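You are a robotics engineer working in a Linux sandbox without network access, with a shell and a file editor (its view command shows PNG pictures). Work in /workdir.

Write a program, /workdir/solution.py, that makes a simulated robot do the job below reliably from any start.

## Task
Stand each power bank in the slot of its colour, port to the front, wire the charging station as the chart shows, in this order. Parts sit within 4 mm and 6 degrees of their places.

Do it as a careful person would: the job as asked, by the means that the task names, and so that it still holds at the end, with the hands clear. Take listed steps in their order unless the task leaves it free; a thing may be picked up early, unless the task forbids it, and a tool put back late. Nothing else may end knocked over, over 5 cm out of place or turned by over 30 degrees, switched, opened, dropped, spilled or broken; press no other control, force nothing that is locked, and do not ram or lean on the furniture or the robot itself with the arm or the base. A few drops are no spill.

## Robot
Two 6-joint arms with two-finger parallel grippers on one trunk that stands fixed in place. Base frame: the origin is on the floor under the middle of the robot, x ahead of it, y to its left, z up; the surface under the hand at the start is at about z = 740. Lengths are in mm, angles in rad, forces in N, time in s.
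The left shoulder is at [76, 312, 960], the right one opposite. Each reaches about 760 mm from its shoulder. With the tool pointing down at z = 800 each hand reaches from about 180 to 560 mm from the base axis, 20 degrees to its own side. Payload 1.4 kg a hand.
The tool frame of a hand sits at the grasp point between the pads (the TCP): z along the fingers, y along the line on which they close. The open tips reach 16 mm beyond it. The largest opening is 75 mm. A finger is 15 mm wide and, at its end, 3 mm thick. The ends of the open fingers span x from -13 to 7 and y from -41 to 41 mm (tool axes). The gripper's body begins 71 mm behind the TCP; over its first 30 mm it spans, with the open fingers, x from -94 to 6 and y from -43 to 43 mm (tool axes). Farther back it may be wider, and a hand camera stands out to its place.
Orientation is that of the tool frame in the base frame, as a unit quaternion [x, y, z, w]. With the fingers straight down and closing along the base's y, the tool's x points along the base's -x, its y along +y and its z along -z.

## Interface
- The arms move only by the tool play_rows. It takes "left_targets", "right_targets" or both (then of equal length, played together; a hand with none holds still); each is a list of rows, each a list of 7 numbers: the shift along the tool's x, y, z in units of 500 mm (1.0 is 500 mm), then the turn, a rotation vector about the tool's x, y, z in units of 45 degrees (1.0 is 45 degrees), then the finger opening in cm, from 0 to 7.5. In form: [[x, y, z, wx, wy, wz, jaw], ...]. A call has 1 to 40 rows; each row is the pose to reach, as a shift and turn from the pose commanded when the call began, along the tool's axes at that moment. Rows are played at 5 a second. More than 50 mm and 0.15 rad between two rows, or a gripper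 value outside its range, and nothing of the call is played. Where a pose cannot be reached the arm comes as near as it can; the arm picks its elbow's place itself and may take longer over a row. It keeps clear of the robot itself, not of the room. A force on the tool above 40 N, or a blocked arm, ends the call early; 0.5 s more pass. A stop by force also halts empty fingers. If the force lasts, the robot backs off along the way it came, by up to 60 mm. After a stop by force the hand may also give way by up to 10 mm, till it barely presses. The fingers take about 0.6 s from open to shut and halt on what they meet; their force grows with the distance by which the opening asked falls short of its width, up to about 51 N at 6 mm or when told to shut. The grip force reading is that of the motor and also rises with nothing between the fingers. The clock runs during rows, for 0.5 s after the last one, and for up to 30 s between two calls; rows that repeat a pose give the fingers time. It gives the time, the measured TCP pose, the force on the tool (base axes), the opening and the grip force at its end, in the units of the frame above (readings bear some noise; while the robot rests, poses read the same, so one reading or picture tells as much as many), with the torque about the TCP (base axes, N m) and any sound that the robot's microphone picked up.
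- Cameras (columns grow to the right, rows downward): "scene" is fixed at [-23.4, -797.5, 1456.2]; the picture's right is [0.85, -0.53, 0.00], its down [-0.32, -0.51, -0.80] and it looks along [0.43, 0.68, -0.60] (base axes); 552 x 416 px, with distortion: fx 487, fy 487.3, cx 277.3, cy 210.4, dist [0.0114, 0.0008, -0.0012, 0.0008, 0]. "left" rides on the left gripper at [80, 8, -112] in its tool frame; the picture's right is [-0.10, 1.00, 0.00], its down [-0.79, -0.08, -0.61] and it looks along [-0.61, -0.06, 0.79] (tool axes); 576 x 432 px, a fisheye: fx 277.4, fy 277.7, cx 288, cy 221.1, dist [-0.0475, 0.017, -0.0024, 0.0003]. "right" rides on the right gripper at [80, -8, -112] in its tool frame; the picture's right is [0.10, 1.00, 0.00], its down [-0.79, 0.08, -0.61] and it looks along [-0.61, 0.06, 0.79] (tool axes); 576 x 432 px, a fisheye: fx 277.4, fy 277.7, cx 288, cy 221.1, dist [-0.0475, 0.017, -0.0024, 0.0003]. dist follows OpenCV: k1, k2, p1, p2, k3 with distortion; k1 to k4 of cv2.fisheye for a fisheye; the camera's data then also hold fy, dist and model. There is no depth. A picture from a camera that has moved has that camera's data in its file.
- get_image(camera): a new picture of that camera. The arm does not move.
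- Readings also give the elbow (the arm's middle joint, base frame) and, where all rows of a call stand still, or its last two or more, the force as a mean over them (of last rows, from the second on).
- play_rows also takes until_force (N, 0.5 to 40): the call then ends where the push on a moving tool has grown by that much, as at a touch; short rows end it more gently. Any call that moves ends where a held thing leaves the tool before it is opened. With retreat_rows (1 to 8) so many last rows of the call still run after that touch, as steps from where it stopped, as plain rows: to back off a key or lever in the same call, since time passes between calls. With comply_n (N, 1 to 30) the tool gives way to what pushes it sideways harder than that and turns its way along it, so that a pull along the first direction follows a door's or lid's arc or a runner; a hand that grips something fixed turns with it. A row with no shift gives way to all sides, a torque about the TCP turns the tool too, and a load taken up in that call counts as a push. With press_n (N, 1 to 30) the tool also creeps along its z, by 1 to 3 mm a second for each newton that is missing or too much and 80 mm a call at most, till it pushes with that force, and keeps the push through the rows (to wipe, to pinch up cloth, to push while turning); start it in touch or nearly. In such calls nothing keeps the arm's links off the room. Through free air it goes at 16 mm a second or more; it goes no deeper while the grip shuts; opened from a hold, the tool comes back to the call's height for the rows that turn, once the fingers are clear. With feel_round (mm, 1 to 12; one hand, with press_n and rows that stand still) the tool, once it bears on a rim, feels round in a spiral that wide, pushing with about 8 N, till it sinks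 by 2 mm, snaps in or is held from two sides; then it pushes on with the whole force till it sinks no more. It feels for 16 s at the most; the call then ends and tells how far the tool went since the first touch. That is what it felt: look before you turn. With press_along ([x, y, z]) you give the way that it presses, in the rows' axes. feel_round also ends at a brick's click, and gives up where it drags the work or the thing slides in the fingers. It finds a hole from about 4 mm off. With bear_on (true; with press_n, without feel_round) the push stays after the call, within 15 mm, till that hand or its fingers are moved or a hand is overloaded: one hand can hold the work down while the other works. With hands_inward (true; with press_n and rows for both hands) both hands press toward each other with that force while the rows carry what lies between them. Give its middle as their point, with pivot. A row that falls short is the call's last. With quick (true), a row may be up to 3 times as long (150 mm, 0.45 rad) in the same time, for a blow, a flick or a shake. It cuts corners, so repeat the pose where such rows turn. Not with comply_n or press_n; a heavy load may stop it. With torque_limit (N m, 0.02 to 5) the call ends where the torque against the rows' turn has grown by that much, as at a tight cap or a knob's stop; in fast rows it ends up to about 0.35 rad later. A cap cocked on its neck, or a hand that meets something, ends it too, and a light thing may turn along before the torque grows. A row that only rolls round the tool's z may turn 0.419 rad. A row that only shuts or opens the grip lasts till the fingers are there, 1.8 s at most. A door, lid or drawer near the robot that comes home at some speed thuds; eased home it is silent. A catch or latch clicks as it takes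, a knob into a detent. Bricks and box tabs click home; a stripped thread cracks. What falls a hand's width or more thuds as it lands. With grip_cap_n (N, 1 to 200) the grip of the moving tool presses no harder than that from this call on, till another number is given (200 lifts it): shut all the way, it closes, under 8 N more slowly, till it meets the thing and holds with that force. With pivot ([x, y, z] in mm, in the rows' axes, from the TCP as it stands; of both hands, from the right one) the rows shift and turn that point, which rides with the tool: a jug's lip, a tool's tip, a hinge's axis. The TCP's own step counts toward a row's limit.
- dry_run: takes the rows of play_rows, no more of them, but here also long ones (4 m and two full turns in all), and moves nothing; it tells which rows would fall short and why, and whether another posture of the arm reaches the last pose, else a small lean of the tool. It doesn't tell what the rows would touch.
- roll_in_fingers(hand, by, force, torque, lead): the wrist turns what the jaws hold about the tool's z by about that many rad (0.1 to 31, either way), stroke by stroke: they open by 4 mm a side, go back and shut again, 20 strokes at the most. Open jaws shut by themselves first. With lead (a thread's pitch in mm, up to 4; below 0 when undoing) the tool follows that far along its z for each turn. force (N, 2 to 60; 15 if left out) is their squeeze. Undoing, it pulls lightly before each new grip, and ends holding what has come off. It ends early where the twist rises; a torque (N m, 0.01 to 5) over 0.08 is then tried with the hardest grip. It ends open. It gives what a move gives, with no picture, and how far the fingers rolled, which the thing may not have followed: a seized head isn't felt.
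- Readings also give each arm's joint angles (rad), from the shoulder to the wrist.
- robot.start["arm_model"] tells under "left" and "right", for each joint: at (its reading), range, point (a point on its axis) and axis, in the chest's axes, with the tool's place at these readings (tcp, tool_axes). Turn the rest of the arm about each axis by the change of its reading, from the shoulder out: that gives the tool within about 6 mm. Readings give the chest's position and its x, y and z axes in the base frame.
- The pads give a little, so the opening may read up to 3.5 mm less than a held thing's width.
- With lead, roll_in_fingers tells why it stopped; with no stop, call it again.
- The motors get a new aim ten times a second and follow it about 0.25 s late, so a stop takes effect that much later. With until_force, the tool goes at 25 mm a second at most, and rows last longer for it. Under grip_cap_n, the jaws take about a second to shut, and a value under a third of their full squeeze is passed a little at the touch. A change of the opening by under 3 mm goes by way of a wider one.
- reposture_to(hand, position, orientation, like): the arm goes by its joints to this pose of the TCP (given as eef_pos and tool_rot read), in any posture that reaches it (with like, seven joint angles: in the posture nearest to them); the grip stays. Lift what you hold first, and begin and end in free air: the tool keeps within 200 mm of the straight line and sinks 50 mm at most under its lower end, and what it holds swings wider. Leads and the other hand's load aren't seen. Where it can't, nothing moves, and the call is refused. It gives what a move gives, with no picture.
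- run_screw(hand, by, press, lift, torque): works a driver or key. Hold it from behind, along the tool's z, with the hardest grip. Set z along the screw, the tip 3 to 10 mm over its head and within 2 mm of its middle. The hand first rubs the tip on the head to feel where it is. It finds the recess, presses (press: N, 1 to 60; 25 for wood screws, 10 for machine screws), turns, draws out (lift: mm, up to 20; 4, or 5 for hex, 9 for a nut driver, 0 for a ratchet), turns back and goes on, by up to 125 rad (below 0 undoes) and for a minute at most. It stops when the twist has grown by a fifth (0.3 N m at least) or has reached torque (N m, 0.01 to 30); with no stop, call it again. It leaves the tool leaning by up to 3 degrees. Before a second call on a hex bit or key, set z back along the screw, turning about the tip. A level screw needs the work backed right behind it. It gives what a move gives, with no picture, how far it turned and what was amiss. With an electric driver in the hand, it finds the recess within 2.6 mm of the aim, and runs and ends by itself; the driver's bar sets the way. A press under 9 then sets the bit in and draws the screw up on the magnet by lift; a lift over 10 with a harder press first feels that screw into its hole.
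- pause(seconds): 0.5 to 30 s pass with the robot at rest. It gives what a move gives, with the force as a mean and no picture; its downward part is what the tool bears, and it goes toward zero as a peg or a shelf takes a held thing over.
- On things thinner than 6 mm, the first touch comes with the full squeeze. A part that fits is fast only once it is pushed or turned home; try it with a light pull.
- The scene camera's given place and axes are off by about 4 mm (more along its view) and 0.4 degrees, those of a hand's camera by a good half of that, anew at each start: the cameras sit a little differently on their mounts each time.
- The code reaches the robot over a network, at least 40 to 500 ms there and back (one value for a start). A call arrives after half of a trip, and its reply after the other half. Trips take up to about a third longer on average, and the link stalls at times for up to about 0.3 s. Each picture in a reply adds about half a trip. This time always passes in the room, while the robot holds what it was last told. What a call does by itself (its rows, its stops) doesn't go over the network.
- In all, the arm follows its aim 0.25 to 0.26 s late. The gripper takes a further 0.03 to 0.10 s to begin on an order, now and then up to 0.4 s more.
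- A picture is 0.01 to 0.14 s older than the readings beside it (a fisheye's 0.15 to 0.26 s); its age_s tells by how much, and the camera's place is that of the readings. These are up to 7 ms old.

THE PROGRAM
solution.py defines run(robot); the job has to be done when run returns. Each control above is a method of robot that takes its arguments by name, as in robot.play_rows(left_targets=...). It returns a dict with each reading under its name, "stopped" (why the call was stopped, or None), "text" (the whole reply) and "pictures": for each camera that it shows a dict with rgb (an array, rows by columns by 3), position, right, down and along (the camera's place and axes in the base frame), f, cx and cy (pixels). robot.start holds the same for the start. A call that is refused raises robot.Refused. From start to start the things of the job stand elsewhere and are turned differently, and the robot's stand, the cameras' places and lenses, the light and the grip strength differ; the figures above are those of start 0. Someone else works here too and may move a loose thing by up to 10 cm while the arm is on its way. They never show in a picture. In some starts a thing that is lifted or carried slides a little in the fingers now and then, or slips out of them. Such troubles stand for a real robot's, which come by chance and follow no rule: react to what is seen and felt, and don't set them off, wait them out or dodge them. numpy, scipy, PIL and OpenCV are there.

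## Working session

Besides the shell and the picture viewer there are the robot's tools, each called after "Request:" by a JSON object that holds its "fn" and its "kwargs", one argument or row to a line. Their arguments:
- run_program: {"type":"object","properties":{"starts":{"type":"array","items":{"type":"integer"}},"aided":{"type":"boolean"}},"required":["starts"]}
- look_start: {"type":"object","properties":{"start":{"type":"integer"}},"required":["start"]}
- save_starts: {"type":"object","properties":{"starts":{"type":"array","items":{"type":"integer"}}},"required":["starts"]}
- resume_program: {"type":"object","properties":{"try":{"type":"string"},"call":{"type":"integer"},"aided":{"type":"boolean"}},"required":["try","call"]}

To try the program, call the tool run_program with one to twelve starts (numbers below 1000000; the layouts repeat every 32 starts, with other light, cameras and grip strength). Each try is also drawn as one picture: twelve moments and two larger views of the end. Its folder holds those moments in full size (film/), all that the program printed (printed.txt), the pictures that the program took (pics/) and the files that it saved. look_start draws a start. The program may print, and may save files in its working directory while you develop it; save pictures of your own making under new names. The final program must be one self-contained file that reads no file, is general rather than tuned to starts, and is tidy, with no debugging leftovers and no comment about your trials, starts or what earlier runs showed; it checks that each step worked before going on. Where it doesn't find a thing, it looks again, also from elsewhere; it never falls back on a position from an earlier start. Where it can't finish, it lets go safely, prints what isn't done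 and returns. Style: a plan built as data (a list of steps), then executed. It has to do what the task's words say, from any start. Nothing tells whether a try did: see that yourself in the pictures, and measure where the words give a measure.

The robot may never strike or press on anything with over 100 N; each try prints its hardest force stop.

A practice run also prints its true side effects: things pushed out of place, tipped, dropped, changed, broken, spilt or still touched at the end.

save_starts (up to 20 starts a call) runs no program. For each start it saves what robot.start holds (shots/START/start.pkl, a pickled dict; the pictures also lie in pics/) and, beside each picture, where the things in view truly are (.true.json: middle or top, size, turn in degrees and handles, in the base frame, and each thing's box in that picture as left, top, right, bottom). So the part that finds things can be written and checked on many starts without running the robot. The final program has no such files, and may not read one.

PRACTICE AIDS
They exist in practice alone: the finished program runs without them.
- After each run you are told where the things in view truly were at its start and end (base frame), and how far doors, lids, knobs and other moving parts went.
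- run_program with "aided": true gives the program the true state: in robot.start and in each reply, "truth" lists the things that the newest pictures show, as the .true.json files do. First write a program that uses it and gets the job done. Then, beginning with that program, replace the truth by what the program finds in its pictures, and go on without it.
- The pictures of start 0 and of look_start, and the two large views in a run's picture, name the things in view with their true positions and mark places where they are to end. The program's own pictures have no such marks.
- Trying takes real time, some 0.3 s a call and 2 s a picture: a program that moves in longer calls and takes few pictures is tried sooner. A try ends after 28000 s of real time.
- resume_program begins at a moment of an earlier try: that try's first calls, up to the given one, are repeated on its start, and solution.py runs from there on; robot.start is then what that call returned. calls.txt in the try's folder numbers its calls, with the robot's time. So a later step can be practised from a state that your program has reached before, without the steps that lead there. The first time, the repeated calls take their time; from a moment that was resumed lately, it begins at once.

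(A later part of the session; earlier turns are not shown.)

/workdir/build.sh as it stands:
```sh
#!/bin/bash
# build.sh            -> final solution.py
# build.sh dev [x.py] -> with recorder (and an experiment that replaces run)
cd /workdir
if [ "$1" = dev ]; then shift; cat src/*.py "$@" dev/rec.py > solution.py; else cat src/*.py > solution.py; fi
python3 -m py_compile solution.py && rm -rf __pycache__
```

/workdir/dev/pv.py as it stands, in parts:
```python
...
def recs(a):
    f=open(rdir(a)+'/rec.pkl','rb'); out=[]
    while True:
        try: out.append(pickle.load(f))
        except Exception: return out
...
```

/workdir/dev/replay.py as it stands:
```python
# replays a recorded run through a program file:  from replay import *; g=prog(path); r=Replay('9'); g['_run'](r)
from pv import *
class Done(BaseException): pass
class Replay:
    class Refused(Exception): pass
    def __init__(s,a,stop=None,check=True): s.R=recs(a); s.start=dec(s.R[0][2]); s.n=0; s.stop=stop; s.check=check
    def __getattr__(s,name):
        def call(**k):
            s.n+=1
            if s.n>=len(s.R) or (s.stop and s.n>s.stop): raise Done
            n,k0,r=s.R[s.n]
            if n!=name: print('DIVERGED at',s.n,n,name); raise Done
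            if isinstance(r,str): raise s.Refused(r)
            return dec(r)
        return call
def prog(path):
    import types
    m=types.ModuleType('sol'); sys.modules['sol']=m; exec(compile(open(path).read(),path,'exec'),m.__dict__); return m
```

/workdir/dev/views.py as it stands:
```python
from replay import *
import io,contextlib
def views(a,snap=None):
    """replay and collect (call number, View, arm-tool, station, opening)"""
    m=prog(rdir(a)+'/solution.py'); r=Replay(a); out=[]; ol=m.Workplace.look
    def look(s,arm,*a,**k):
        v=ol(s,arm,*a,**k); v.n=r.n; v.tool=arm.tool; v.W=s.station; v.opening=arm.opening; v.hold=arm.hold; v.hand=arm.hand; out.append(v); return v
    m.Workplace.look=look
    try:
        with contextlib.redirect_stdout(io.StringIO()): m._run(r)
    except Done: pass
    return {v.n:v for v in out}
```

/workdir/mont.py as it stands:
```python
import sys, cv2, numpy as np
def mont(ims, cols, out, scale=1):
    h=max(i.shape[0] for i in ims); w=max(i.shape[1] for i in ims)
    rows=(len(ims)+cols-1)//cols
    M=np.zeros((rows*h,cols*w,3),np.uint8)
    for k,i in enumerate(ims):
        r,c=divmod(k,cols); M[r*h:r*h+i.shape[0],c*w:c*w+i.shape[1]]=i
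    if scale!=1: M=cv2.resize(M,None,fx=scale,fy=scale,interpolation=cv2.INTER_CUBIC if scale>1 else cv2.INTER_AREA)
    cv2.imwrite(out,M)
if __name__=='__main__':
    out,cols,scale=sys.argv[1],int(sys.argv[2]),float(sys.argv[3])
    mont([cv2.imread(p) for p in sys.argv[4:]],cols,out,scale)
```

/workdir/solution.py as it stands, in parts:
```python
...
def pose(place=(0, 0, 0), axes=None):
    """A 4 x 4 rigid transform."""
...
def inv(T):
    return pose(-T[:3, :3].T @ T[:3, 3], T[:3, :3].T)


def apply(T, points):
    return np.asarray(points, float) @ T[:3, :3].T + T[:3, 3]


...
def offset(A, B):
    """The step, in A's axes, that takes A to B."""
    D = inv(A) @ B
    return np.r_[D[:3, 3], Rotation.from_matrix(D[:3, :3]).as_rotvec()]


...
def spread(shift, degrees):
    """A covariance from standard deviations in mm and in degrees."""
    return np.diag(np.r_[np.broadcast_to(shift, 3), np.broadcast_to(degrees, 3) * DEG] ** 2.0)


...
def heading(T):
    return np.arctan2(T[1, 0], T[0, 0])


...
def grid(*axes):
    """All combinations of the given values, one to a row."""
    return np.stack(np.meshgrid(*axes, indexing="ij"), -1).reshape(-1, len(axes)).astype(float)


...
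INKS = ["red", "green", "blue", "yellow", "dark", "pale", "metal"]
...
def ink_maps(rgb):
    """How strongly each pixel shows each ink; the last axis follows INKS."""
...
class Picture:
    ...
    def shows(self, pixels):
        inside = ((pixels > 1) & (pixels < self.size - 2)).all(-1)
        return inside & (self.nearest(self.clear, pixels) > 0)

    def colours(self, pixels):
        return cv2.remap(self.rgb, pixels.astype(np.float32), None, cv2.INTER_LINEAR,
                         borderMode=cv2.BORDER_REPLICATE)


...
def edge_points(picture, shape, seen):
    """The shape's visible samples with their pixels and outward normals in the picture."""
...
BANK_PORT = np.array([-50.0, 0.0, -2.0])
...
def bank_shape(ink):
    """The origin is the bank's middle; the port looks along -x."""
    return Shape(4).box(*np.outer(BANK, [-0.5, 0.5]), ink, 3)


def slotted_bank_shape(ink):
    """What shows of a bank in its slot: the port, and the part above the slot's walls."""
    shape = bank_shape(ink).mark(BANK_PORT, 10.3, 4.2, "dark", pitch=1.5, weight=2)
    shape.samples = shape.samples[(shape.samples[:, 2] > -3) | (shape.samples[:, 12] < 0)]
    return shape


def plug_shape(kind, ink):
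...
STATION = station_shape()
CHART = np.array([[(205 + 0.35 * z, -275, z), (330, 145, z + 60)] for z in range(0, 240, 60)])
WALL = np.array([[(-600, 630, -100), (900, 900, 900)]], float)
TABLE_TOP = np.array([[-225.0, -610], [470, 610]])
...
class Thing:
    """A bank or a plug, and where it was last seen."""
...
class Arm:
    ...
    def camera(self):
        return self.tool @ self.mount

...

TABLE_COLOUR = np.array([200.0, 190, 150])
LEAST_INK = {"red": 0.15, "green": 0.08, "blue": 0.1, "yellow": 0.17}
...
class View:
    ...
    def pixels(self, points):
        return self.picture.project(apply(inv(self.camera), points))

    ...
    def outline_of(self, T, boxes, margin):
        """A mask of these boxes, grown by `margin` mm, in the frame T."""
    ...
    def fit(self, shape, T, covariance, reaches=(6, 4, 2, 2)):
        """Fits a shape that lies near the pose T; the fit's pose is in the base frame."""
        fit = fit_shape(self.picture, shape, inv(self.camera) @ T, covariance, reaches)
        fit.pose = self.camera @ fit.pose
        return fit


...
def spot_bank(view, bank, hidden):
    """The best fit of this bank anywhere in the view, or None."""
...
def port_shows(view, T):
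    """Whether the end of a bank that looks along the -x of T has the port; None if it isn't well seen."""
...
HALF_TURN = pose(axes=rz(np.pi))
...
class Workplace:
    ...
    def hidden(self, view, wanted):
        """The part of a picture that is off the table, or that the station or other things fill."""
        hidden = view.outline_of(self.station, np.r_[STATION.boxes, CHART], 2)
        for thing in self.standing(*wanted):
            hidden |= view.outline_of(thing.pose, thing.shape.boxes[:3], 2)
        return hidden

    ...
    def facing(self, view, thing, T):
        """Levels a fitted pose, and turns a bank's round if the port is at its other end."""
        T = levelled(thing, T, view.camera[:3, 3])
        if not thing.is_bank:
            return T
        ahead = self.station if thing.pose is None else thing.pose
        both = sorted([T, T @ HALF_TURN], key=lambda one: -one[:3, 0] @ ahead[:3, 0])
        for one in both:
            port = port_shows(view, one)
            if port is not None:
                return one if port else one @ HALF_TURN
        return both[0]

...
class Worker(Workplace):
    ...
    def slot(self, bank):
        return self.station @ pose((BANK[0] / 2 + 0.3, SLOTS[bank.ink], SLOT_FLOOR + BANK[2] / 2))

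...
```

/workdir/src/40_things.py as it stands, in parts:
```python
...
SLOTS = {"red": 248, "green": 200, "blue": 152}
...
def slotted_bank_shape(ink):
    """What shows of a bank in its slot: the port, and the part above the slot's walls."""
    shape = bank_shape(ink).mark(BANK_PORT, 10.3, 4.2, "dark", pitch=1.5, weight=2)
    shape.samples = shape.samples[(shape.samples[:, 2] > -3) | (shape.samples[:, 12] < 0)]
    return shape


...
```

```bash
cd /workdir; cut -c1-210 runs/015_start13/log.txt
```

```text
  15    34 station [514.4  54.3 740.1] h-1.1 p-0.0 r0.0
  15    34    red bank [543.9 458.3 768. ] h-168.7 p-0.0 r0.0 330
  15    34    green bank [590.3 587.4 768. ] h-50.2 p0.0 r-0.0 421
  15    34    blue bank [412.9 244.7 768.1] h-2.8 p0.0 r0.0 269
  15    34    red large plug None 
  15    34    red small plug [424.1 333.9 744.5] h-76.2 p0.0 r-0.0 284
  15    34    green large plug [ 466.6 -263.7  744.7] h49.0 p-0.0 r-0.0 298
  15    34    green small plug [ 435.9 -238.1  744.7] h49.6 p-0.0 r-0.0 286
  15    34    blue large plug [715.3 364.5 744.6] h-80.4 p0.0 r-0.0 375
  15    34    blue small plug [754.9 370.3 744.6] h-79.8 p0.0 r-0.0 405
  15    34    yellow large plug [ 563.8 -284.1  744.6] h86.5 p-0.0 r0.0 284
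  15    34    yellow small plug [ 523.8 -282.1  744.7] h86.9 p0.0 r-0.0 322
  15    34    black round plug [ 723.7 -281.3  745.6] h101.9 p0.0 r0.0 391
  15    34    black round plug [ 763.9 -273.6  745.6] h96.3 p0.0 r0.0 425
  15    34 === stand blue
  17    38 look_at [413. 245. 768.] (230, 0) left st True
  17    38 found blue bank [413.  245.8 768. ] h-3.1 p0.0 r-0.0 231 | true power [404.0, 249.0, 768.0] h178 tilt0 z[740.0, 796.0]
  19    41 see_again True [413.1 246.2 768. ] h177.0 p-0.0 r0.0 fit 0.93/74 st True | true power [404.0, 249.0, 768.0] h178 tilt0 z[740.0, 796.0]
  21    43 see_again True [413.2 246.1 768. ] h177.1 p-0.0 r0.0 fit 0.93/75 st True | true power [404.0, 249.0, 768.0] h178 tilt0 z[740.0, 796.0]
  21    43 close_on left blue bank [413.2 246.1 776. ] yaw-3 lean-15 roll-0 open 46
  22    46   stroke miss [-2.82 -0.54 -1.86] F [0.1, -0.7, 2.3]
  24    48 holding 21.7 hold [ 2.   0.  -5.7] h180.0 p-14.7 r0.0
  24    48 set_down blue bank [385.7 116.6 768.3] h38.9 p-0.0 r0.0 [388.3 118.7 773.2] yaw-141 lean-15 roll-0
  24    48 carry 125
  27    60 release blue bank [-135.2   62.7   28.5] h39.8 p0.4 r1.0
  32    72 look_at [381. 119. 769.] (230, 30) left st True
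  34    75 look_at [381. 119. 769.] (300, 70) left st True
  34    75 found blue bank [379.6 120.  768. ] h38.9 p0.0 r-0.0 301 | true power [374.0, 123.0, 768.0] h40 tilt0 z[740.0, 796.0]
  36    78 see_again True [379.6 120.2 768. ] h38.3 p0.0 r-0.0 fit 0.92/74 st True | true power [374.0, 123.0, 768.0] h40 tilt0 z[740.0, 796.0]
  36    78 close_on left blue bank [379.6 120.2 776. ] yaw38 lean-15 roll-0 open 46
  37    81   stroke miss [-1.42  0.32 -0.49] F [0.2, -1.9, 1.9]
  39    84 holding 21.7 hold [-0.9  0.  -7.2] h0.0 p14.8 r-0.0
  39    84 carry 210
  41    90 see_held True fit 0.76/36 change [-0.51  0.13 -0.9  -0.18  0.09  0.2 ] open 21.7 st True
  42    93   stroke miss [ -4.9   -0.24 -13.57] F [0.8, 0.7, 4.8]
  48   102 release blue bank [ 51.6 152.6  36.8] h-0.1 p0.5 r0.0
  52   107 see_standing blue bank True fit 0.58/47 [ 1.13  0.01  0.4  -0.08  0.07  0.13] True st True | true power [561.0, 212.0, 774.0] h0 tilt0 z[746.0, 802.0]
  52   107 === stand red
  54   110 look_at [544. 459. 768.] (230, 0) left st True
  54   110 found red bank [546.  461.2 768. ] h-169.0 p-0.0 r0.0 235 | true power [531.0, 464.0, 768.0] h12 tilt0 z[740.0, 796.0]
  56   114 see_again True [547.  460.5 768. ] h11.2 p0.0 r-0.0 fit 0.91/73 st True | true power [531.0, 464.0, 768.0] h12 tilt0 z[740.0, 796.0]
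  58   116 see_again True [547.3 460.3 768. ] h11.2 p0.0 r-0.0 fit 0.92/74 st True | true power [531.0, 464.0, 768.0] h12 tilt0 z[740.0, 796.0]
  58   116 close_on left red bank [547.3 460.3 776. ] yaw11 lean-15 roll-0 open 46
  59   119   stroke miss [0.43 0.1  4.41] F [1.2, 1.1, 1.6]
  60   122   stroke miss [ 1.28 -0.33  4.52] F [1.2, 1.2, 1.8]
  61   126   stroke miss [ 1.12 -0.31  3.97] F [0.3, 0.6, 1.1]
  62   128 TROUBLE in close_on : the fingers don't get round the red bank
  62   128 recover
  62   128 === stand red
  64   131 look_at [547. 460. 768.] (230, 0) left st True
  64   131 found red bank [546.5 460.2 768. ] h11.1 p0.0 r-0.0 234 | true power [531.0, 464.0, 768.0] h12 tilt0 z[740.0, 796.0]
  66   134 see_again True [547.7 459.9 768. ] h11.2 p0.0 r-0.0 fit 0.93/74 st True | true power [531.0, 464.0, 768.0] h12 tilt0 z[740.0, 796.0]
  66   134 close_on left red bank [547.7 459.9 776. ] yaw11 lean-15 roll-0 open 46
  67   138   stroke miss [-0.74 -0.13  1.72] F [-1.9, 0.1, 2.5]
  69   140 holding 21.7 hold [-1.8  0.  -9.5] h-0.0 p14.9 r0.0
  69   140 carry 162
  71   143 see_held True fit 0.92/48 change [-3.42  0.26 -0.99 -0.06 -0.94  0.02] open 21.6 st True
  72   147   stroke miss [ -3.03  -0.88 -11.88] F [2.5, 1.8, 4.8]
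  76   153 release red bank [ 50.6 249.1  35.6] h-0.1 p0.5 r0.1
  80   158 see_standing red bank True fit 0.65/41 [ 1.3  -0.24  0.31  0.17  0.36  0.89] None st True | true power [561.0, 309.0, 774.0] h0 tilt0 z[746.0, 802.0]
  80   158 === stand green
  82   161 look_at [592. 589. 769.] (230, 0) left st False
  82   161 found green bank [597.7 588.6 768. ] h-49.9 p-0.0 r-0.0 242 | true power [574.0, 592.0, 768.0] h-49 tilt0 z[740.0, 796.0]
  82   161 no grip green bank
  82   161 no grip green bank
  82   161 TROUBLE in take : no way to grip the green bank
  82   161 recover
  82   161 === stand green
  84   166 look_at [598. 589. 768.] (230, 0) left st False
  84   166 found green bank [597.7 587.3 768. ] h-48.2 p-0.0 r0.0 227 | true power [574.0, 592.0, 768.0] h-49 tilt0 z[740.0, 796.0]
  84   166 no grip green bank
  84   166 no grip green bank
  84   166 TROUBLE in take : no way to grip the green bank
  84   166 recover
  84   166 === connect red
  86   170 look_at [425. 336. 745.] (230, 0) left st True
  86   170 found red small plug [425.2 335.4 744.5] h-77.6 p-0.0 r-0.0 232 | true small [414.0, 338.0, 744.0] h-76 tilt90 z[740.0, 749.0]
  86   170 found red large plug [386.1 326.4 744.5] h-77.5 p-0.0 r-0.0 217 | true large [375.0, 327.0, 744.0] h-76 tilt90 z[740.0, 749.0]
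  88   175 see_again True [386.4 325.5 744.5] h-77.2 p0.0 r-0.0 fit 0.98/46 st True | true large [375.0, 327.0, 744.0] h-76 tilt90 z[740.0, 749.0]
  88   175 close_on left red large plug [386.4 325.5 743.3] yaw-77 lean-33 roll-0 open 30
  89   178   stroke miss [ 0.7  -0.19  1.37] F [-0.5, 3.6, 7.7]
  91   181 holding 14.8 hold [-0.5  0.   0.2] h0.0 p32.9 r0.0
  91   181 carry 221
  95   194 see_held True fit 0.90/13 change [ 1.46 -0.03  0.32  0.   -0.1   0.01] open 14.8 st True
  96   197   stroke miss [ 1.08 -1.29 -0.44] F [-6.6, 2.5, 1.9]
  96   197   TOUCH large hub 1 [ 1.11 -1.37 -0.79]
  97   200 HEARD snap
  97   200   AFTER True [ 9.51  0.05 -0.96]
  97   200 release red large plug [-11.5  76.   30.8] h0.1 p-0.7 r-0.6
 101   205 see_seated hub 1 True fit 0.92/36 [ 0.27  0.32 -0.11 -0.14  0.   -0.12] st True | true large [497.0, 136.0, 772.0] h0 tilt90 z[767.0, 777.0]
 101   205 === connect red
 103   208 look_at [425. 336. 744.] (230, 0) left st True
 105   212 look_at [445.  90. 744.] (230, 0) left st True
 105   212 found red small plug [444.5  91.6 744.5] h-79.9 p-0.0 r-0.0 232 | true small [438.0, 95.0, 744.0] h-79 tilt90 z[740.0, 749.0]
 107   216 see_again True [444.6  90.4 744.5] h-80.4 p-0.0 r-0.0 fit 0.95/33 st True | true small [438.0, 95.0, 744.0] h-79 tilt90 z[740.0, 749.0]
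 107   216 close_on left red small plug [444.6  90.4 743.3] yaw-80 lean-33 roll-0 open 27
 108   220   stroke miss [0.67 1.1  1.86] F [-1.1, 2.5, 7.2]
 110   223 holding 11.8 hold [ 0.1  0.  -0.5] h0.0 p33.2 r0.0
 110   223 carry 193
 113   230 see_standing red bank True fit 0.78/29 [ 0.38  1.18  0.99 -0.06  0.29 -0.42] None st True | true power [561.0, 309.0, 774.0] h0 tilt0 z[746.0, 802.0]
 113   230 see_held False fit 0.58/7 change [0. 0. 0. 0. 0. 0.] open 11.8 st True
 114   233   stroke miss [-0.42 -0.32  1.07] F [-8.0, 0.2, 2.4]
 114   233   TOUCH small red bank [-0.42 -0.37  0.61]
 115   236 HEARD snap
 115   236   AFTER True [ 4.42 -1.47  2.3 ]
 115   236 release red small plug [-13.9 248.3  34.6] h-0.8 p0.4 r-0.1
 119   241 see_seated red bank True fit 0.53/20 [ 1.11 -1.14  0.11  0.01 -0.07  0.2 ] st True | true small [496.0, 308.0, 774.0] h0 tilt90 z[769.0, 779.0]
 121   247 cpu 8
```

```bash
cd /workdir; grep -v "look_at" runs/015_start0/log.txt | cut -c1-200 | awk '!/stroke miss/ || NR<60' | head -130
```

```text
  15    37 station [456.1 -39.6 740. ] h-0.6 p-0.0 r0.0
  15    37    red bank [500.4 347.9 768. ] h15.4 p0.0 r0.0 327
  15    37    green bank [462.1 430.5 768. ] h-0.9 p0.0 r0.0 348
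  15    37    blue bank [504.1 288.6 768.1] h-4.2 p0.0 r0.0 250
  15    37    red large plug [297.8 195.  744.6] h-116.0 p0.0 r-0.0 272
  15    37    red small plug [333.3 177.4 744.6] h-115.5 p0.0 r-0.0 271
  15    37    green large plug [ 297.4 -264.1  744.5] h69.1 p0.0 r0.0 426
  15    37    green small plug [ 261.  -248.   744.5] h66.0 p0.0 r0.0 414
  15    37    blue large plug [610.7 251.1 744.6] h127.7 p-0.0 r-0.0 336
  15    37    blue small plug [648.7 264.9 744.6] h-66.1 p0.0 r0.0 365
  15    37    yellow large plug [ 509.3 -365.8  744.6] h86.1 p-0.0 r-0.0 337
  15    37    yellow small plug [ 469.3 -362.3  744.6] h83.5 p-0.0 r-0.0 318
  15    37    black round plug [ 512.7 -142.   745.5] h-0.4 p-0.0 r0.0 340
  15    37    black round plug [ 579.1 -427.3  745.6] h115.4 p0.0 r-0.0 392
  15    37 === stand blue
  17    40 found blue bank [504.8 289.1 768. ] h-4.0 p0.0 r0.0 232 | true power [503.0, 289.0, 768.0] h-4 tilt0 z[740.0, 796.0]
  19    43 see_again True [503.2 289.1 768. ] h-4.1 p0.0 r0.0 fit 0.89/71 st True | true power [503.0, 289.0, 768.0] h-4 tilt0 z[740.0, 796.0]
  19    43 close_on left blue bank [503.2 289.1 776. ] yaw-4 lean-15 roll0 open 46
  20    47   stroke miss [-0.46 -0.4   0.4 ] F [0.2, 0.3, 1.3]
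  22    49 holding 21.8 hold [-1.3  0.  -7.8] h-0.0 p15.0 r-0.0
  22    49 carry 182
  24    53 see_held True fit 0.84/42 change [-0.3   0.05  0.51  0.37 -1.33  0.05] open 21.8 st True
  25    56   stroke miss [ -4.73  -0.76 -15.53] F [-0.1, 0.2, -0.9]
  31    66 release blue bank [ 53.8 152.5  36.9] h0.1 p0.5 r0.1
  35    72 see_standing blue bank False fit 0.44/33 [-0.09 -0.27  0.34  0.19 -0.03  0.61] None st True | true power [511.0, 113.0, 778.0] h0 tilt5 z[746.0, 811.0]
  35    72 TROUBLE in stand : the blue bank doesn't stand right
  35    72 recover
  35    72 === stand blue
  94   208 TROUBLE in find : the blue bank wasn't found
  94   208 recover
  94   208 === stand red
  97   217 found red bank [496.1 344.2 768. ] h15.2 p0.0 r0.0 228 | true power [499.0, 347.0, 768.0] h16 tilt0 z[740.0, 796.0]
  99   220 see_again True [497.9 344.2 768. ] h15.3 p0.0 r0.0 fit 0.88/70 st True | true power [499.0, 347.0, 768.0] h16 tilt0 z[740.0, 796.0]
  99   220 close_on left red bank [497.9 344.2 776. ] yaw15 lean-15 roll0 open 46
 100   224   stroke miss [-0.21  0.84 -0.45] F [0.5, -0.1, 2.3]
 102   226 holding 21.8 hold [-1.9  0.  -7.1] h0.0 p15.0 r0.0
 102   226 carry 146
 104   229 see_held True fit 0.95/47 change [-1.52  0.1   1.15  0.21 -1.04  0.34] open 21.8 st True
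 105   233   stroke miss [ -4.46  -1.15 -15.99] F [0.6, 0.1, 5.1]
 109   239 release red bank [ 52.8 248.   37.2] h-0.0 p0.5 r0.1
 113   244 see_standing red bank False fit 0.45/33 [ 0.27 -0.43  0.57  0.15 -0.07  0.21] None st True | true power [511.0, 208.0, 778.0] h0 tilt5 z[746.0, 811.0]
 113   244 TROUBLE in stand : the red bank doesn't stand right
 113   244 recover
 113   244 === stand red
 180   401 TROUBLE in find : the red bank wasn't found
 180   401 recover
 180   401 === stand green
 183   410 found green bank [457.1 426.  768. ] h-1.0 p0.0 r-0.0 228 | true power [460.0, 429.0, 768.0] h179 tilt0 z[740.0, 796.0]
 185   412 see_again True [457.5 425.5 768. ] h178.8 p-0.0 r0.0 fit 0.89/71 st True | true power [460.0, 429.0, 768.0] h179 tilt0 z[740.0, 796.0]
 187   414 see_again True [457.6 425.1 768. ] h178.8 p-0.0 r0.0 fit 0.85/68 st True | true power [460.0, 429.0, 768.0] h179 tilt0 z[740.0, 796.0]
 187   414 close_on left green bank [457.6 425.1 776. ] yaw-1 lean-15 roll-0 open 46
 188   418   stroke miss [ 1.37  0.47 -1.18] F [0.1, 0.0, 1.8]
 190   421 holding 21.8 hold [-2.7  0.  -5.4] h180.0 p-15.1 r0.0
 190   421 set_down green bank [363.3 138.1 769.3] h39.6 p-0.0 r0.0 [362.4 137.4 775.2] yaw-140 lean-15 roll-0
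 190   421 carry 297
 193   433 release green bank [-95.1 179.8  29.3] h39.5 p0.6 r0.8
 198   444 found green bank [357.1 139.9 768. ] h38.3 p0.0 r0.0 229 | true power [362.0, 142.0, 768.0] h40 tilt0 z[740.0, 796.0]
 200   447 see_again True [359.  141.2 768. ] h39.4 p0.0 r0.0 fit 0.88/70 st True | true power [362.0, 142.0, 768.0] h40 tilt0 z[740.0, 796.0]
 200   447 close_on left green bank [359.  141.2 776. ] yaw39 lean-15 roll0 open 46
 203   453 holding 21.8 hold [-2.   0.  -6.1] h0.0 p15.1 r0.0
 203   453 carry 148
 205   458 see_held True fit 0.83/43 change [-2.5   0.05 -4.93 -0.25 -2.19  0.04] open 21.6 st True
 208   466 release green bank [ 49.9 200.4  34.7] h-0.1 p0.6 r-0.1
 212   471 see_standing green bank True fit 0.73/34 [ 0.01  0.43  0.05  0.03 -0.08 -0.09] None st True | true power [510.0, 161.0, 774.0] h0 tilt0 z[746.0, 802.0]
 212   471 === connect red
 214   476 found red small plug [328.3 173.8 744.5] h-114.2 p0.0 r-0.0 250 | true small [334.0, 176.0, 744.0] h-115 tilt90 z[740.0, 749.0]
 214   476 found red large plug [292.1 191.3 744.5] h-116.7 p0.0 r-0.0 229 | true large [298.0, 192.0, 744.0] h-115 tilt90 z[740.0, 749.0]
 216   481 see_again True [290.3 188.4 744.5] h-115.7 p0.0 r-0.0 fit 0.98/44 st True | true large [298.0, 192.0, 744.0] h-115 tilt90 z[740.0, 749.0]
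 216   481 close_on left red large plug [290.3 188.4 743.3] yaw-116 lean-33 roll-0 open 30
 219   488 holding 14.9 hold [-0.7  0.  -1. ] h-0.0 p33.1 r-0.0
 219   488 carry 191
 223   502 see_held True fit 0.80/13 change [ 1.16 -0.08  0.7  -0.02 -2.78  0.03] open 14.8 st True
 224   506   TOUCH large hub 1 [ 3.78 -0.33  0.33]
 226   513   AFTER False [ 3.61 -0.91  0.48]
 227   516   TOUCH large hub 1 [3.83 0.22 0.13]
 229   523   AFTER False [4.19 0.36 0.21]
 230   526   TOUCH large hub 1 [ 4.38  0.21 -0.47]
 232   534 HEARD snap
 232   534   AFTER True [12.17 -1.42 -2.05]
 232   534 release red large plug [-8.8 74.6 29.5] h-0.0 p-1.2 r-0.4
 236   538 see_seated hub 1 True fit 0.91/36 [ 0.81  0.23 -0.15 -0.21  0.14 -0.08] st True | true large [447.0, 36.0, 772.0] h0 tilt89 z[767.0, 777.0]
 236   538 === connect red
 238   542 found red small plug [321.5 -25.  744.5] h-115.6 p-0.0 r-0.0 323 | true small [329.0, -21.0, 744.0] h-117 tilt90 z[740.0, 749.0]
 240   549 see_again True [319.3 -27.8 744.5] h-116.9 p0.0 r-0.0 fit 0.96/34 st True | true small [329.0, -21.0, 744.0] h-117 tilt90 z[740.0, 749.0]
 240   549 close_on left red small plug [319.3 -27.8 743.3] yaw-117 lean-33 roll-0 open 27
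 243   556 holding 11.9 hold [-0.2  0.  -1.3] h0.0 p33.0 r-0.0
 243   556 carry 299
 246   566 see_standing red bank False fit 0.31/15 [ 0.38  0.06  0.4  -0.2   0.02 -0.39] True st True | true power [511.0, 208.0, 778.0] h0 tilt5 z[746.0, 811.0]
 246   566 see_held True fit 0.84/9 change [ 1.06 -0.09  0.56 -0.   -1.6   0.02] open 11.9 st True
 247   569   TOUCH small red bank [ 6.92 -1.01  0.21]
 249   577   AFTER False [36.1  -8.94 21.62]
 250   580   TOUCH small red bank [7.12 1.13 1.4 ]
 252   588   AFTER False [38.6  -3.51 26.93]
 253   592   TOUCH small red bank [6.8  2.14 0.12]
 255   599   AFTER False [32.06 -3.82 17.69]
 256   603   TOUCH small red bank [7.05 0.03 0.37]
 258   611   AFTER False [38.74 -2.02 22.7 ]
 259   614   TOUCH small red bank [ 6.35  0.62 -1.13]
 261   622   AFTER False [36.67 -0.59 22.61]
 262   625   TOUCH small red bank [ 7.37 -1.05 -1.2 ]
 264   633   AFTER False [32.51 -2.3  19.28]
 265   636   TOUCH small red bank [ 7.1  -0.12  0.71]
 267   644   AFTER False [40.1  -8.93 29.54]
 268   648   TOUCH small red bank [ 6.4  -0.23  0.25]
 270   655   AFTER False [36.64 -2.96 25.26]
 272   659 see_standing red bank False fit 0.30/14 [ 0.03 -0.13  0.3  -0.17  0.03 -0.19] False st True | true power [511.0, 208.0, 778.0] h0 tilt5 z[746.0, 811.0]
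 272   659 see_held True fit 0.85/9 change [-0.35 -0.06  0.01  0.   -0.12  0.01] open 11.9 st True
 273   662   TOUCH small red bank [6.95 0.6  0.55]
 275   670   AFTER False [41.02 -3.83 29.61]
 276   674   TOUCH small red bank [6.75 0.24 0.62]
 278   681   AFTER False [35.38 -5.26 27.1 ]
 279   685   TOUCH small red bank [ 6.46  0.24 -0.79]
 281   692   AFTER False [33.58 -6.72 19.77]
 282   696   TOUCH small red bank [ 6.34 -0.58  0.2 ]
 284   704   AFTER False [33.98 -8.2  31.41]
 285   707   TOUCH small red bank [ 6.56 -0.58 -1.03]
 287   715   AFTER False [39.8  -5.51 33.32]
 288   718   TOUCH small red bank [6.37 0.08 1.55]
 290   726   AFTER False [36.49 -8.03 32.06]
 291   730   TOUCH small red bank [ 6.78  0.06 -1.9 ]
 293   737   AFTER False [ 33.32 -10.6   25.03]
 294   740   TOUCH small red bank [ 6.68  0.37 -0.74]
 296   748   AFTER False [39.23 -5.55 25.97]
 298   752 see_standing red bank False fit 0.28/13 [ 0.07  0.04  0.55 -0.18 -0.07  0.04] None st True | true power [511.0, 208.0, 778.0] h0 tilt5 z[746.0, 811.0]
 298   752 see_held True fit 0.86/9 change [-0.04 -0.03  0.01 -0.   -0.14  0.01] open 11.9 st True
 299   755   TOUCH small red bank [6.66 0.32 1.17]
 301   763   AFTER False [34.75 -1.28 31.04]
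 302   766   TOUCH small red bank [6.14 0.69 0.46]
 304   774   AFTER False [39.32 -6.41 31.74]
 305   778   TOUCH small red bank [ 5.91 -0.91 -1.52]
```

```bash
cd /workdir; ls -l --time-style=full-iso runs/015_start*/{solution.py,log.txt,film.png} | awk '{print $7,$9}'; python3 dev/pv.py 15_0 3 1 - 19 24 35 37 185 205 212 223 236
```

```text
00:00:00.000000000 runs/015_start0/film.png
23:45:52.690366721 runs/015_start0/log.txt
23:23:23.309561120 runs/015_start0/solution.py
00:00:00.000000000 runs/015_start13/film.png
23:30:00.401930902 runs/015_start13/log.txt
23:23:27.030884508 runs/015_start13/solution.py
```

View /workdir/v/a.png

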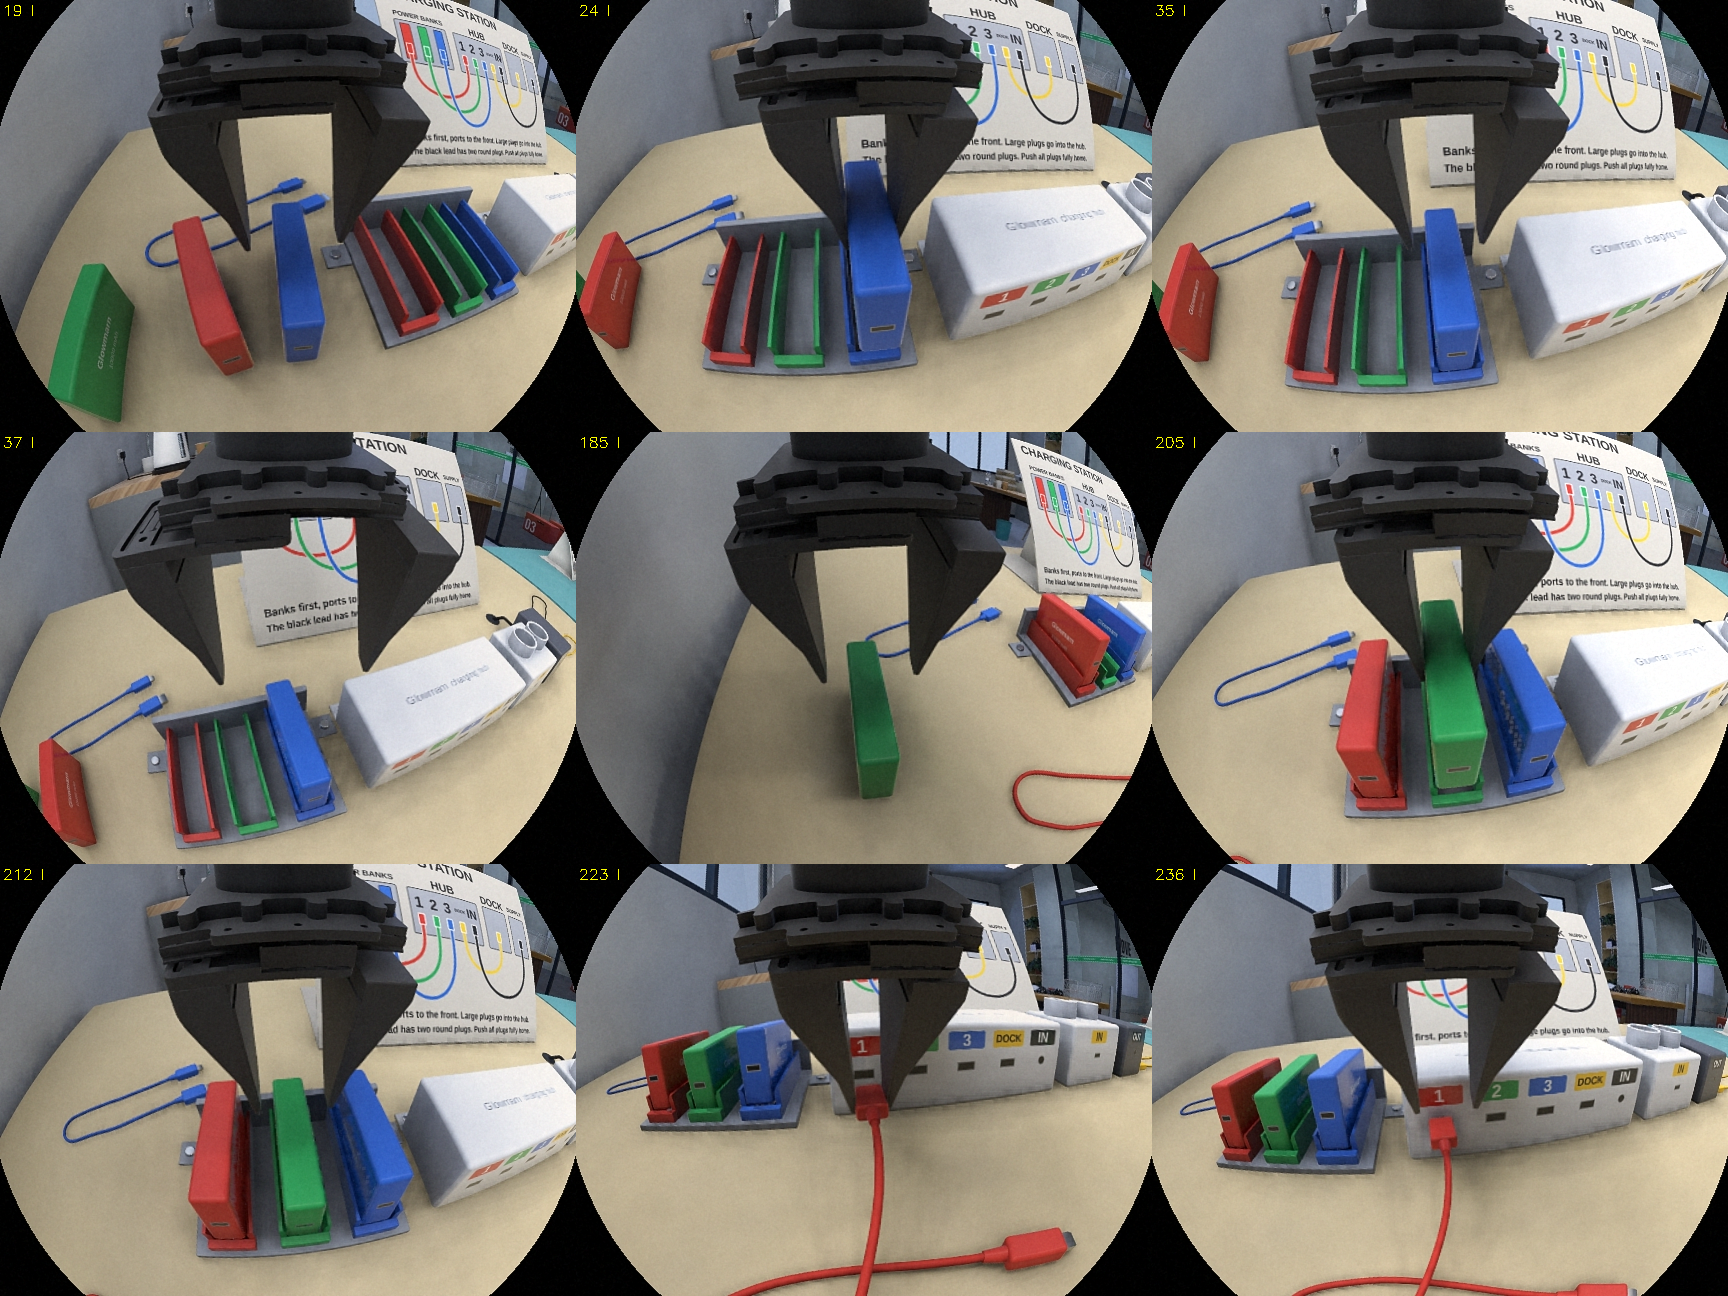

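```bash
cd /workdir; sed -i 's/^BANK_PORT = .*/BANK_PORT = np.array([-50.0, 0.0, 0.0])/' src/40_things.py; ./build.sh; cd dev; cat > ov.py <<'EOF'
from views import *
def crop(m,v,T,shape=None,r=45,k=5,label=''):
    c=v.pixels(T[:3,3]); x0,y0=int(c[0]-r),int(c[1]-r)
    im=cv2.getRectSubPix(v.picture.rgb,(2*r,2*r),(x0+r-.5,y0+r-.5))[...,::-1].clip(0,255).astype(np.uint8); im=cv2.resize(im,None,fx=k,fy=k,interpolation=cv2.INTER_CUBIC)
    if shape is not None:
        sh,P=shape; ids,pts,px,n=m.edge_points(v.picture,sh,m.inv(v.camera)@P)
        for p in px: cv2.circle(im,(int((p[0]-x0+.5)*k),int((p[1]-y0+.5)*k)),1,(0,255,255),-1)
    im=np.ascontiguousarray(im[::-1,::-1]); cv2.putText(im,label,(2,15),0,.5,(255,255,255)); return im
EOF
cat > t4.py <<'EOF'
from ov import *
m=prog('/workdir/solution.py'); np.set_printoptions(precision=2,suppress=True); ims=[]
for run,ns in(('15_13',[(52,'blue'),(80,'red'),(113,'red'),(113,'blue')]),('15_0',[(212,'green'),(223,'green'),(246,'red'),(35,'blue')])):
    V=views(run)
    for n,ink in ns:
        v=V[n]; v.__class__=m.View; S=v.W@m.pose((50.3,m.SLOTS[ink],34.2)); sh=m.slotted_bank_shape(ink)
        f=v.fit(sh,S,m.spread((1.5,1.2,1.5),(1,1,1))); print(n,ink,round(f.share,2),round(f.found),m.offset(S,f.pose)*[1,1,1,57,57,57],m.port_shows(v,f.pose))
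        ims.append(crop(m,v,S@m.pose((-50,0,10)),(sh,f.pose),label=f'{n}'))
mont(ims,4,'/workdir/v/a.png')
EOF
python3 t4.py
```

```text
52 blue 0.56 45 [ 0.43  0.04  0.66 -0.13 -0.27  0.17] True
80 red 0.63 41 [ 0.67 -0.2   0.56  0.2   0.02  0.89] None
113 red 0.82 29 [ 0.22  1.15  0.76  0.02  0.03 -0.47] None
113 blue 0.69 38 [ 0.77  0.55  0.26  0.06  0.04 -0.31] True
212 green 0.7 36 [-0.25  0.43  0.14 -0.01 -0.26 -0.07] None
223 green 0.75 45 [-0.29  0.85  0.02 -0.17  0.07 -0.59] True
246 red 0.31 15 [ 0.38  0.06  0.4  -0.2   0.02 -0.39] True
35 blue 0.78 46 [2.82 0.05 1.04 0.59 0.75 0.41] None
```

View /workdir/v/a.png

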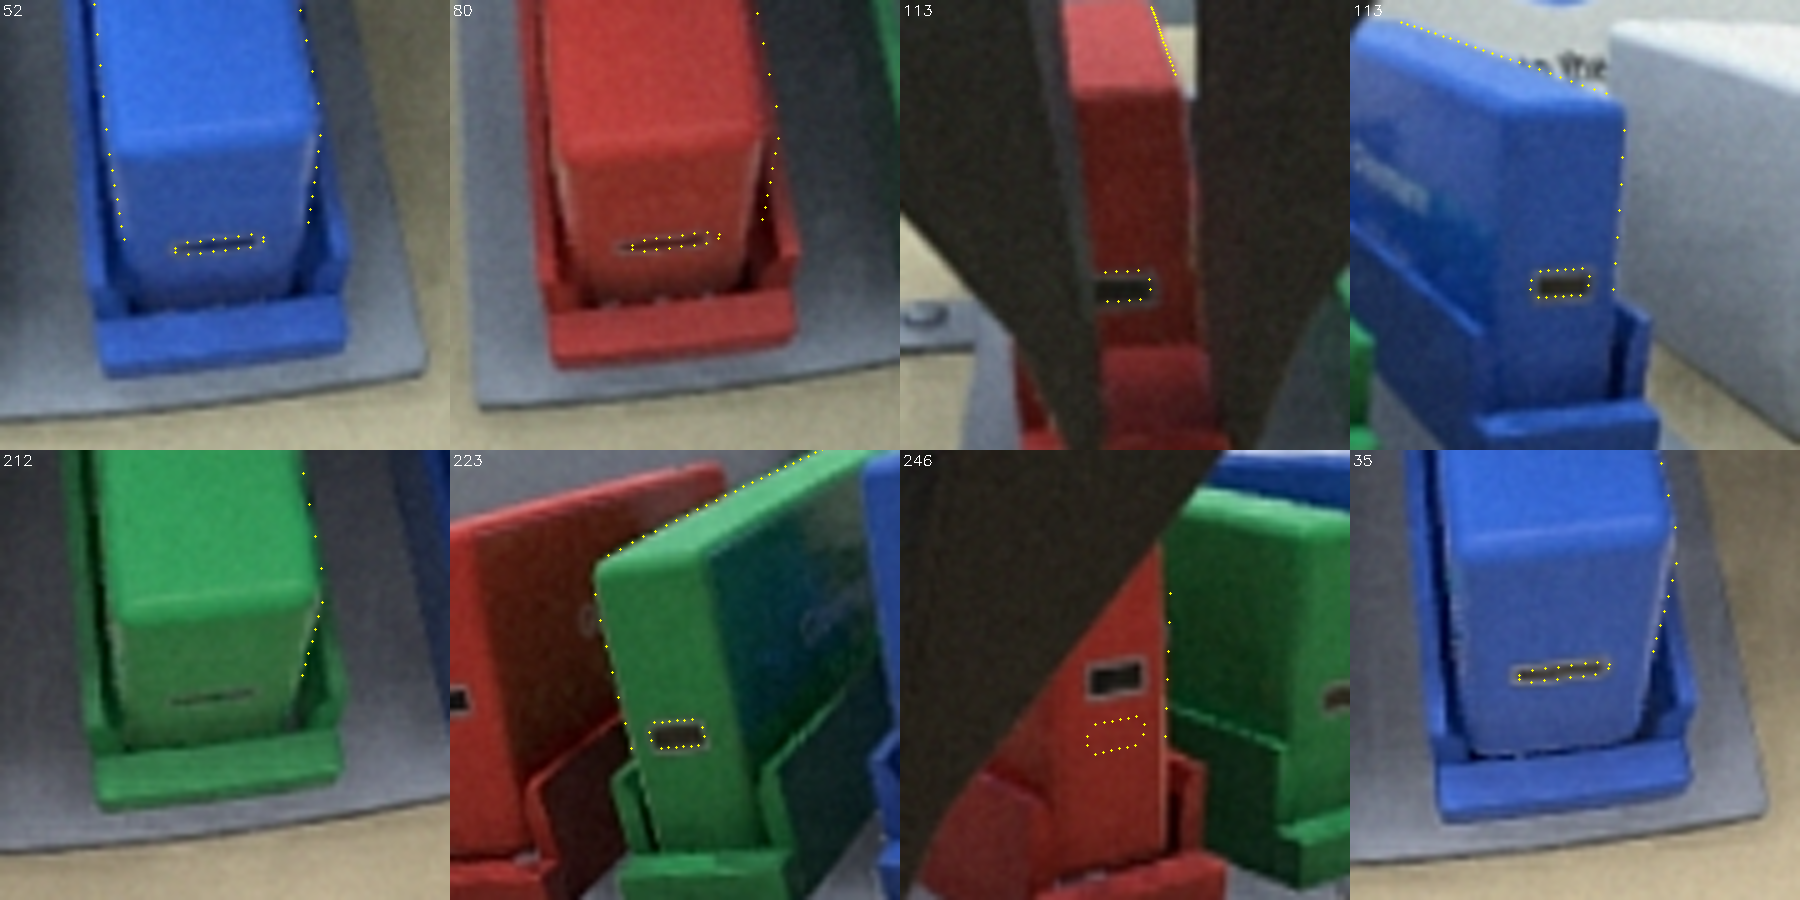

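```bash
cd /workdir; cat > dev/ed.py <<'EOF'
import os,re; os.chdir('/workdir')
def sub(f,a,b):
    f='src/'+[x for x in os.listdir('src') if x.startswith(f)][0] if f[0].isdigit() else f
    s=open(f).read(); assert s.count(a)==1,(f,a,s.count(a)); open(f,'w').write(s.replace(a,b))
def func(f,name,new):
    """replace a function or method (with decorators) by new text"""
    f='src/'+[x for x in os.listdir('src') if x.startswith(f)][0]
    L=open(f).read().split('\n'); i=[k for k,l in enumerate(L) if re.match(rf'\s*def {name}\(',l)]; assert len(i)==1,(name,i); i=i[0]
    ind=len(L[i])-len(L[i].lstrip()); j=i+1
    while j<len(L) and (not L[j].strip() or len(L[j])-len(L[j].lstrip())>ind): j+=1
    while not L[j-1].strip(): j-=1
    while L[i-1].strip().startswith('@'): i-=1
    new=new.strip('\n').split('\n') if new.strip() else []
    if not new:
        while j<len(L) and not L[j].strip() and j<len(L)-2: j+=1
    open(f,'w').write('\n'.join(L[:i]+new+L[j:]))
EOF
cd dev; python3 - <<'EOF'
from ed import *
func('40','slotted_bank_shape','''
def slotted_bank_shape(ink):
    """The part of a bank that shows above the walls of a slot."""
    shape = bank_shape(ink)
    shape.samples = shape.samples[shape.samples[:, 2] > 10]
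    return shape
''')
sub('40','WALL = np','GAPS = np.array([[(0, -292, 0), (105, 290, 12)]], float)\nWALL = np')
func('60','port_shows','''
def spot_port(view, ink, T):
    """Looks for the port on the end of a bank that faces along the -x of T.

    Returns how plainly it shows (0 to 1) and its place across and up that end; None if that isn't in view.
    """
    eye = apply(inv(T), view.camera[:3, 3]) - BANK_PORT
    ys, zs = np.arange(-8.5, 8.6, 0.5), np.arange(-9, 17.1, 0.5)
    pixels = view.pixels(apply(T, BANK_PORT + grid([0], ys, zs))).reshape(len(ys), len(zs), 2)
    if -eye[0] < 0.3 * np.linalg.norm(eye) or np.linalg.norm(eye) > 330 or not view.picture.shows(pixels).all():
        return None
    strength = ink_maps(view.picture.colours(pixels))[..., INKS.index(ink)]
    usual = np.median(strength, axis=1, keepdims=True)
    if np.median(usual) < LEAST_INK[ink]:
        return None
    lack = np.clip((usual - strength) / np.median(usual), -0.2, 1).astype(np.float32)
    patch = cv2.blur(lack, (7, 19), borderType=cv2.BORDER_CONSTANT)
    plain = patch - np.maximum(np.roll(patch, 10, 1), np.roll(patch, -10, 1)).clip(0)
    i, j = np.unravel_index(plain.argmax(), plain.shape)
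    weights = np.clip(lack - 0.2, 0, 0.5) * (np.abs(zs - zs[j]) < 4.5) + 1e-9
    return plain[i, j], weights.sum(1) @ ys / weights.sum(), weights.sum(0) @ zs / weights.sum()
''')
sub('80','''            port = port_shows(view, one)
            if port is not None:
                return one if port else one @ HALF_TURN
''','''            port = spot_port(view, thing.ink, one)
            if port is not None:
                return one if port[0] > PLAIN_PORT else one @ HALF_TURN
''')
sub('60','TABLE_COLOUR = ','PLAIN_PORT = 0.22\nTABLE_COLOUR = ')
sub('80','np.r_[STATION.boxes, CHART], 2)','np.r_[STATION.boxes, GAPS, CHART], 2)')
EOF
cd ..; ./build.sh; cd dev; cat > t4.py <<'EOF'
from ov import *
m=prog('/workdir/solution.py'); np.set_printoptions(precision=2,suppress=True); ims=[]
for run in('15_13','15_0'):
    V=views(run); R=recs(run)
    for n,v in V.items():
        v.__class__=m.View; out=''
        if n>260 or (37<n<205 and run=='15_0' and n not in(97,99,183,185,187)): continue
        for ink in m.SLOTS:
            f=m.spot_bank(v,m.Thing('bank',ink),v.outline_of(v.W,m.STATION.boxes,2))
            Ts=[f.pose,f.pose@m.HALF_TURN] if f else [v.W@m.pose((51,m.SLOTS[ink],34.2))]
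            for T in Ts:
                p=m.spot_port(v,ink,T)
                if p is not None: out+=f" | {ink} {'' if f else 'slot'} h{m.heading(T)*57.3:.0f} {np.array(p)}"
        if out: print(run,n,out)
EOF
python3 t4.py; python3 pv.py 15_13 2 1 - 32 82
```

```text
15_13 13  | green slot h-1 [ 0.51 -4.73 14.57]
15_13 15  | red  h11 [ 0.27  0.91 -2.03] | blue slot h-1 [ 0.29 -6.85 14.62]
15_13 19  | red  h11 [ 0.58  0.81 -0.87] | blue  h-3 [ 0.03  8.49 -8.95]
15_13 21  | red  h12 [ 0.57  0.66 -0.86] | blue  h-3 [0.05 0.   4.  ]
15_13 34  | blue  h39 [ 0.24 -0.15 -2.59]
15_13 36  | blue  h38 [ 0.67 -0.84 -2.22]
15_13 41  | red slot h-1 [ 0.39 -1.68 -5.16]
15_13 52  | red slot h-1 [ 0.41  5.81 14.6 ] | blue slot h-1 [ 0.16  1.93 -0.55]
15_13 56  | red  h11 [ 0.61  0.17 -7.28]
15_13 66  | red  h11 [ 0.63  0.24 -7.32]
15_13 71  | red slot h-1 [ 0.41 -5.83 -0.59] | blue slot h-1 [ 0.56 -0.11 -0.14]
15_13 80  | red slot h-1 [ 0.19  1.26 -0.28]
15_13 86  | red slot h-1 [ 0.62  0.8  -0.09]
15_13 88  | red slot h-1 [ 0.73  0.96 -0.38] | blue slot h-1 [ 0.55  0.17 -0.38]
15_13 95  | red  h-15 [ 0.78 -2.6  -7.05] | blue slot h-1 [ 0.88  0.42 -0.23]
15_13 101  | red  h-6 [ 0.72 -1.08 -3.49] | blue slot h-1 [ 0.88  0.55 -0.36]
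15_13 103  | red slot h-1 [ 0.57  1.03 -0.38] | blue slot h-1 [ 0.62  0.29 -0.38]
15_13 105  | green slot h-1 [ 0.5   5.39 13.27] | blue slot h-1 [ 0.62  0.79 -0.27]
15_13 113  | blue  h11 [ 0.09  4.82 -8.96]
15_13 119  | red slot h-1 [ 0.03 -6.97 -2.2 ] | blue slot h-1 [ 0.84  0.07 -0.3 ]
15_0 11  | red slot h-0 [ 0.36  5.98 14.6 ]
15_0 13  | red slot h-0 [ 0.33  0.18 -5.11] | green slot h-0 [ 0.51 -4.8  13.09]
15_0 15  | red  h15 [ 0.32  0.57 -1.82] | blue slot h-1 [ 0.33 -6.68 14.66]
15_0 19  | red  h16 [ 0.51  0.73 -2.39] | blue  h-4 [ 0.83 -0.18 -6.28]
15_0 24  | blue slot h-0 [ 0.79 -3.39  6.65]
15_0 35  | blue slot h-0 [0.74 0.67 7.97]
15_0 99  | red  h15 [0.1 0.  4. ]
15_0 183  | red slot h-0 [0.39 1.22 9.23]
15_0 185  | red slot h-0 [0.49 0.69 8.99] | green  h-1 [ 0.06  2.21 -5.79]
15_0 187  | red slot h-0 [0.5  0.73 9.04] | green  h-1 [0.07 0.   4.  ]
15_0 205  | red slot h-0 [0.61 0.81 8.89] | green slot h-0 [ 0.9  -0.57 12.76] | blue slot h-0 [0.76 0.25 8.49]
15_0 212  | green slot h-0 [ 0.14 -1.07 -3.57]
15_0 216  | green slot h-0 [ 0.88 -0.31 -1.05] | blue slot h-0 [0.82 1.11 8.87]
15_0 223  | red slot h-0 [0.73 1.47 8.73] | green slot h-0 [ 0.86  1.93 -0.72] | blue slot h-0 [0.91 1.22 8.68]
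15_0 236  | red slot h-0 [0.7  1.3  8.54] | green slot h-0 [ 0.84  1.88 -1.04] | blue slot h-0 [0.94 1.03 8.57]
15_0 238  | green slot h-0 [ 0.61  0.72 -1.15] | blue slot h-0 [0.75 0.87 8.71]
15_0 246  | green slot h-0 [ 0.82 -0.64 -1.05] | blue slot h-0 [0.74 0.25 8.42]
```

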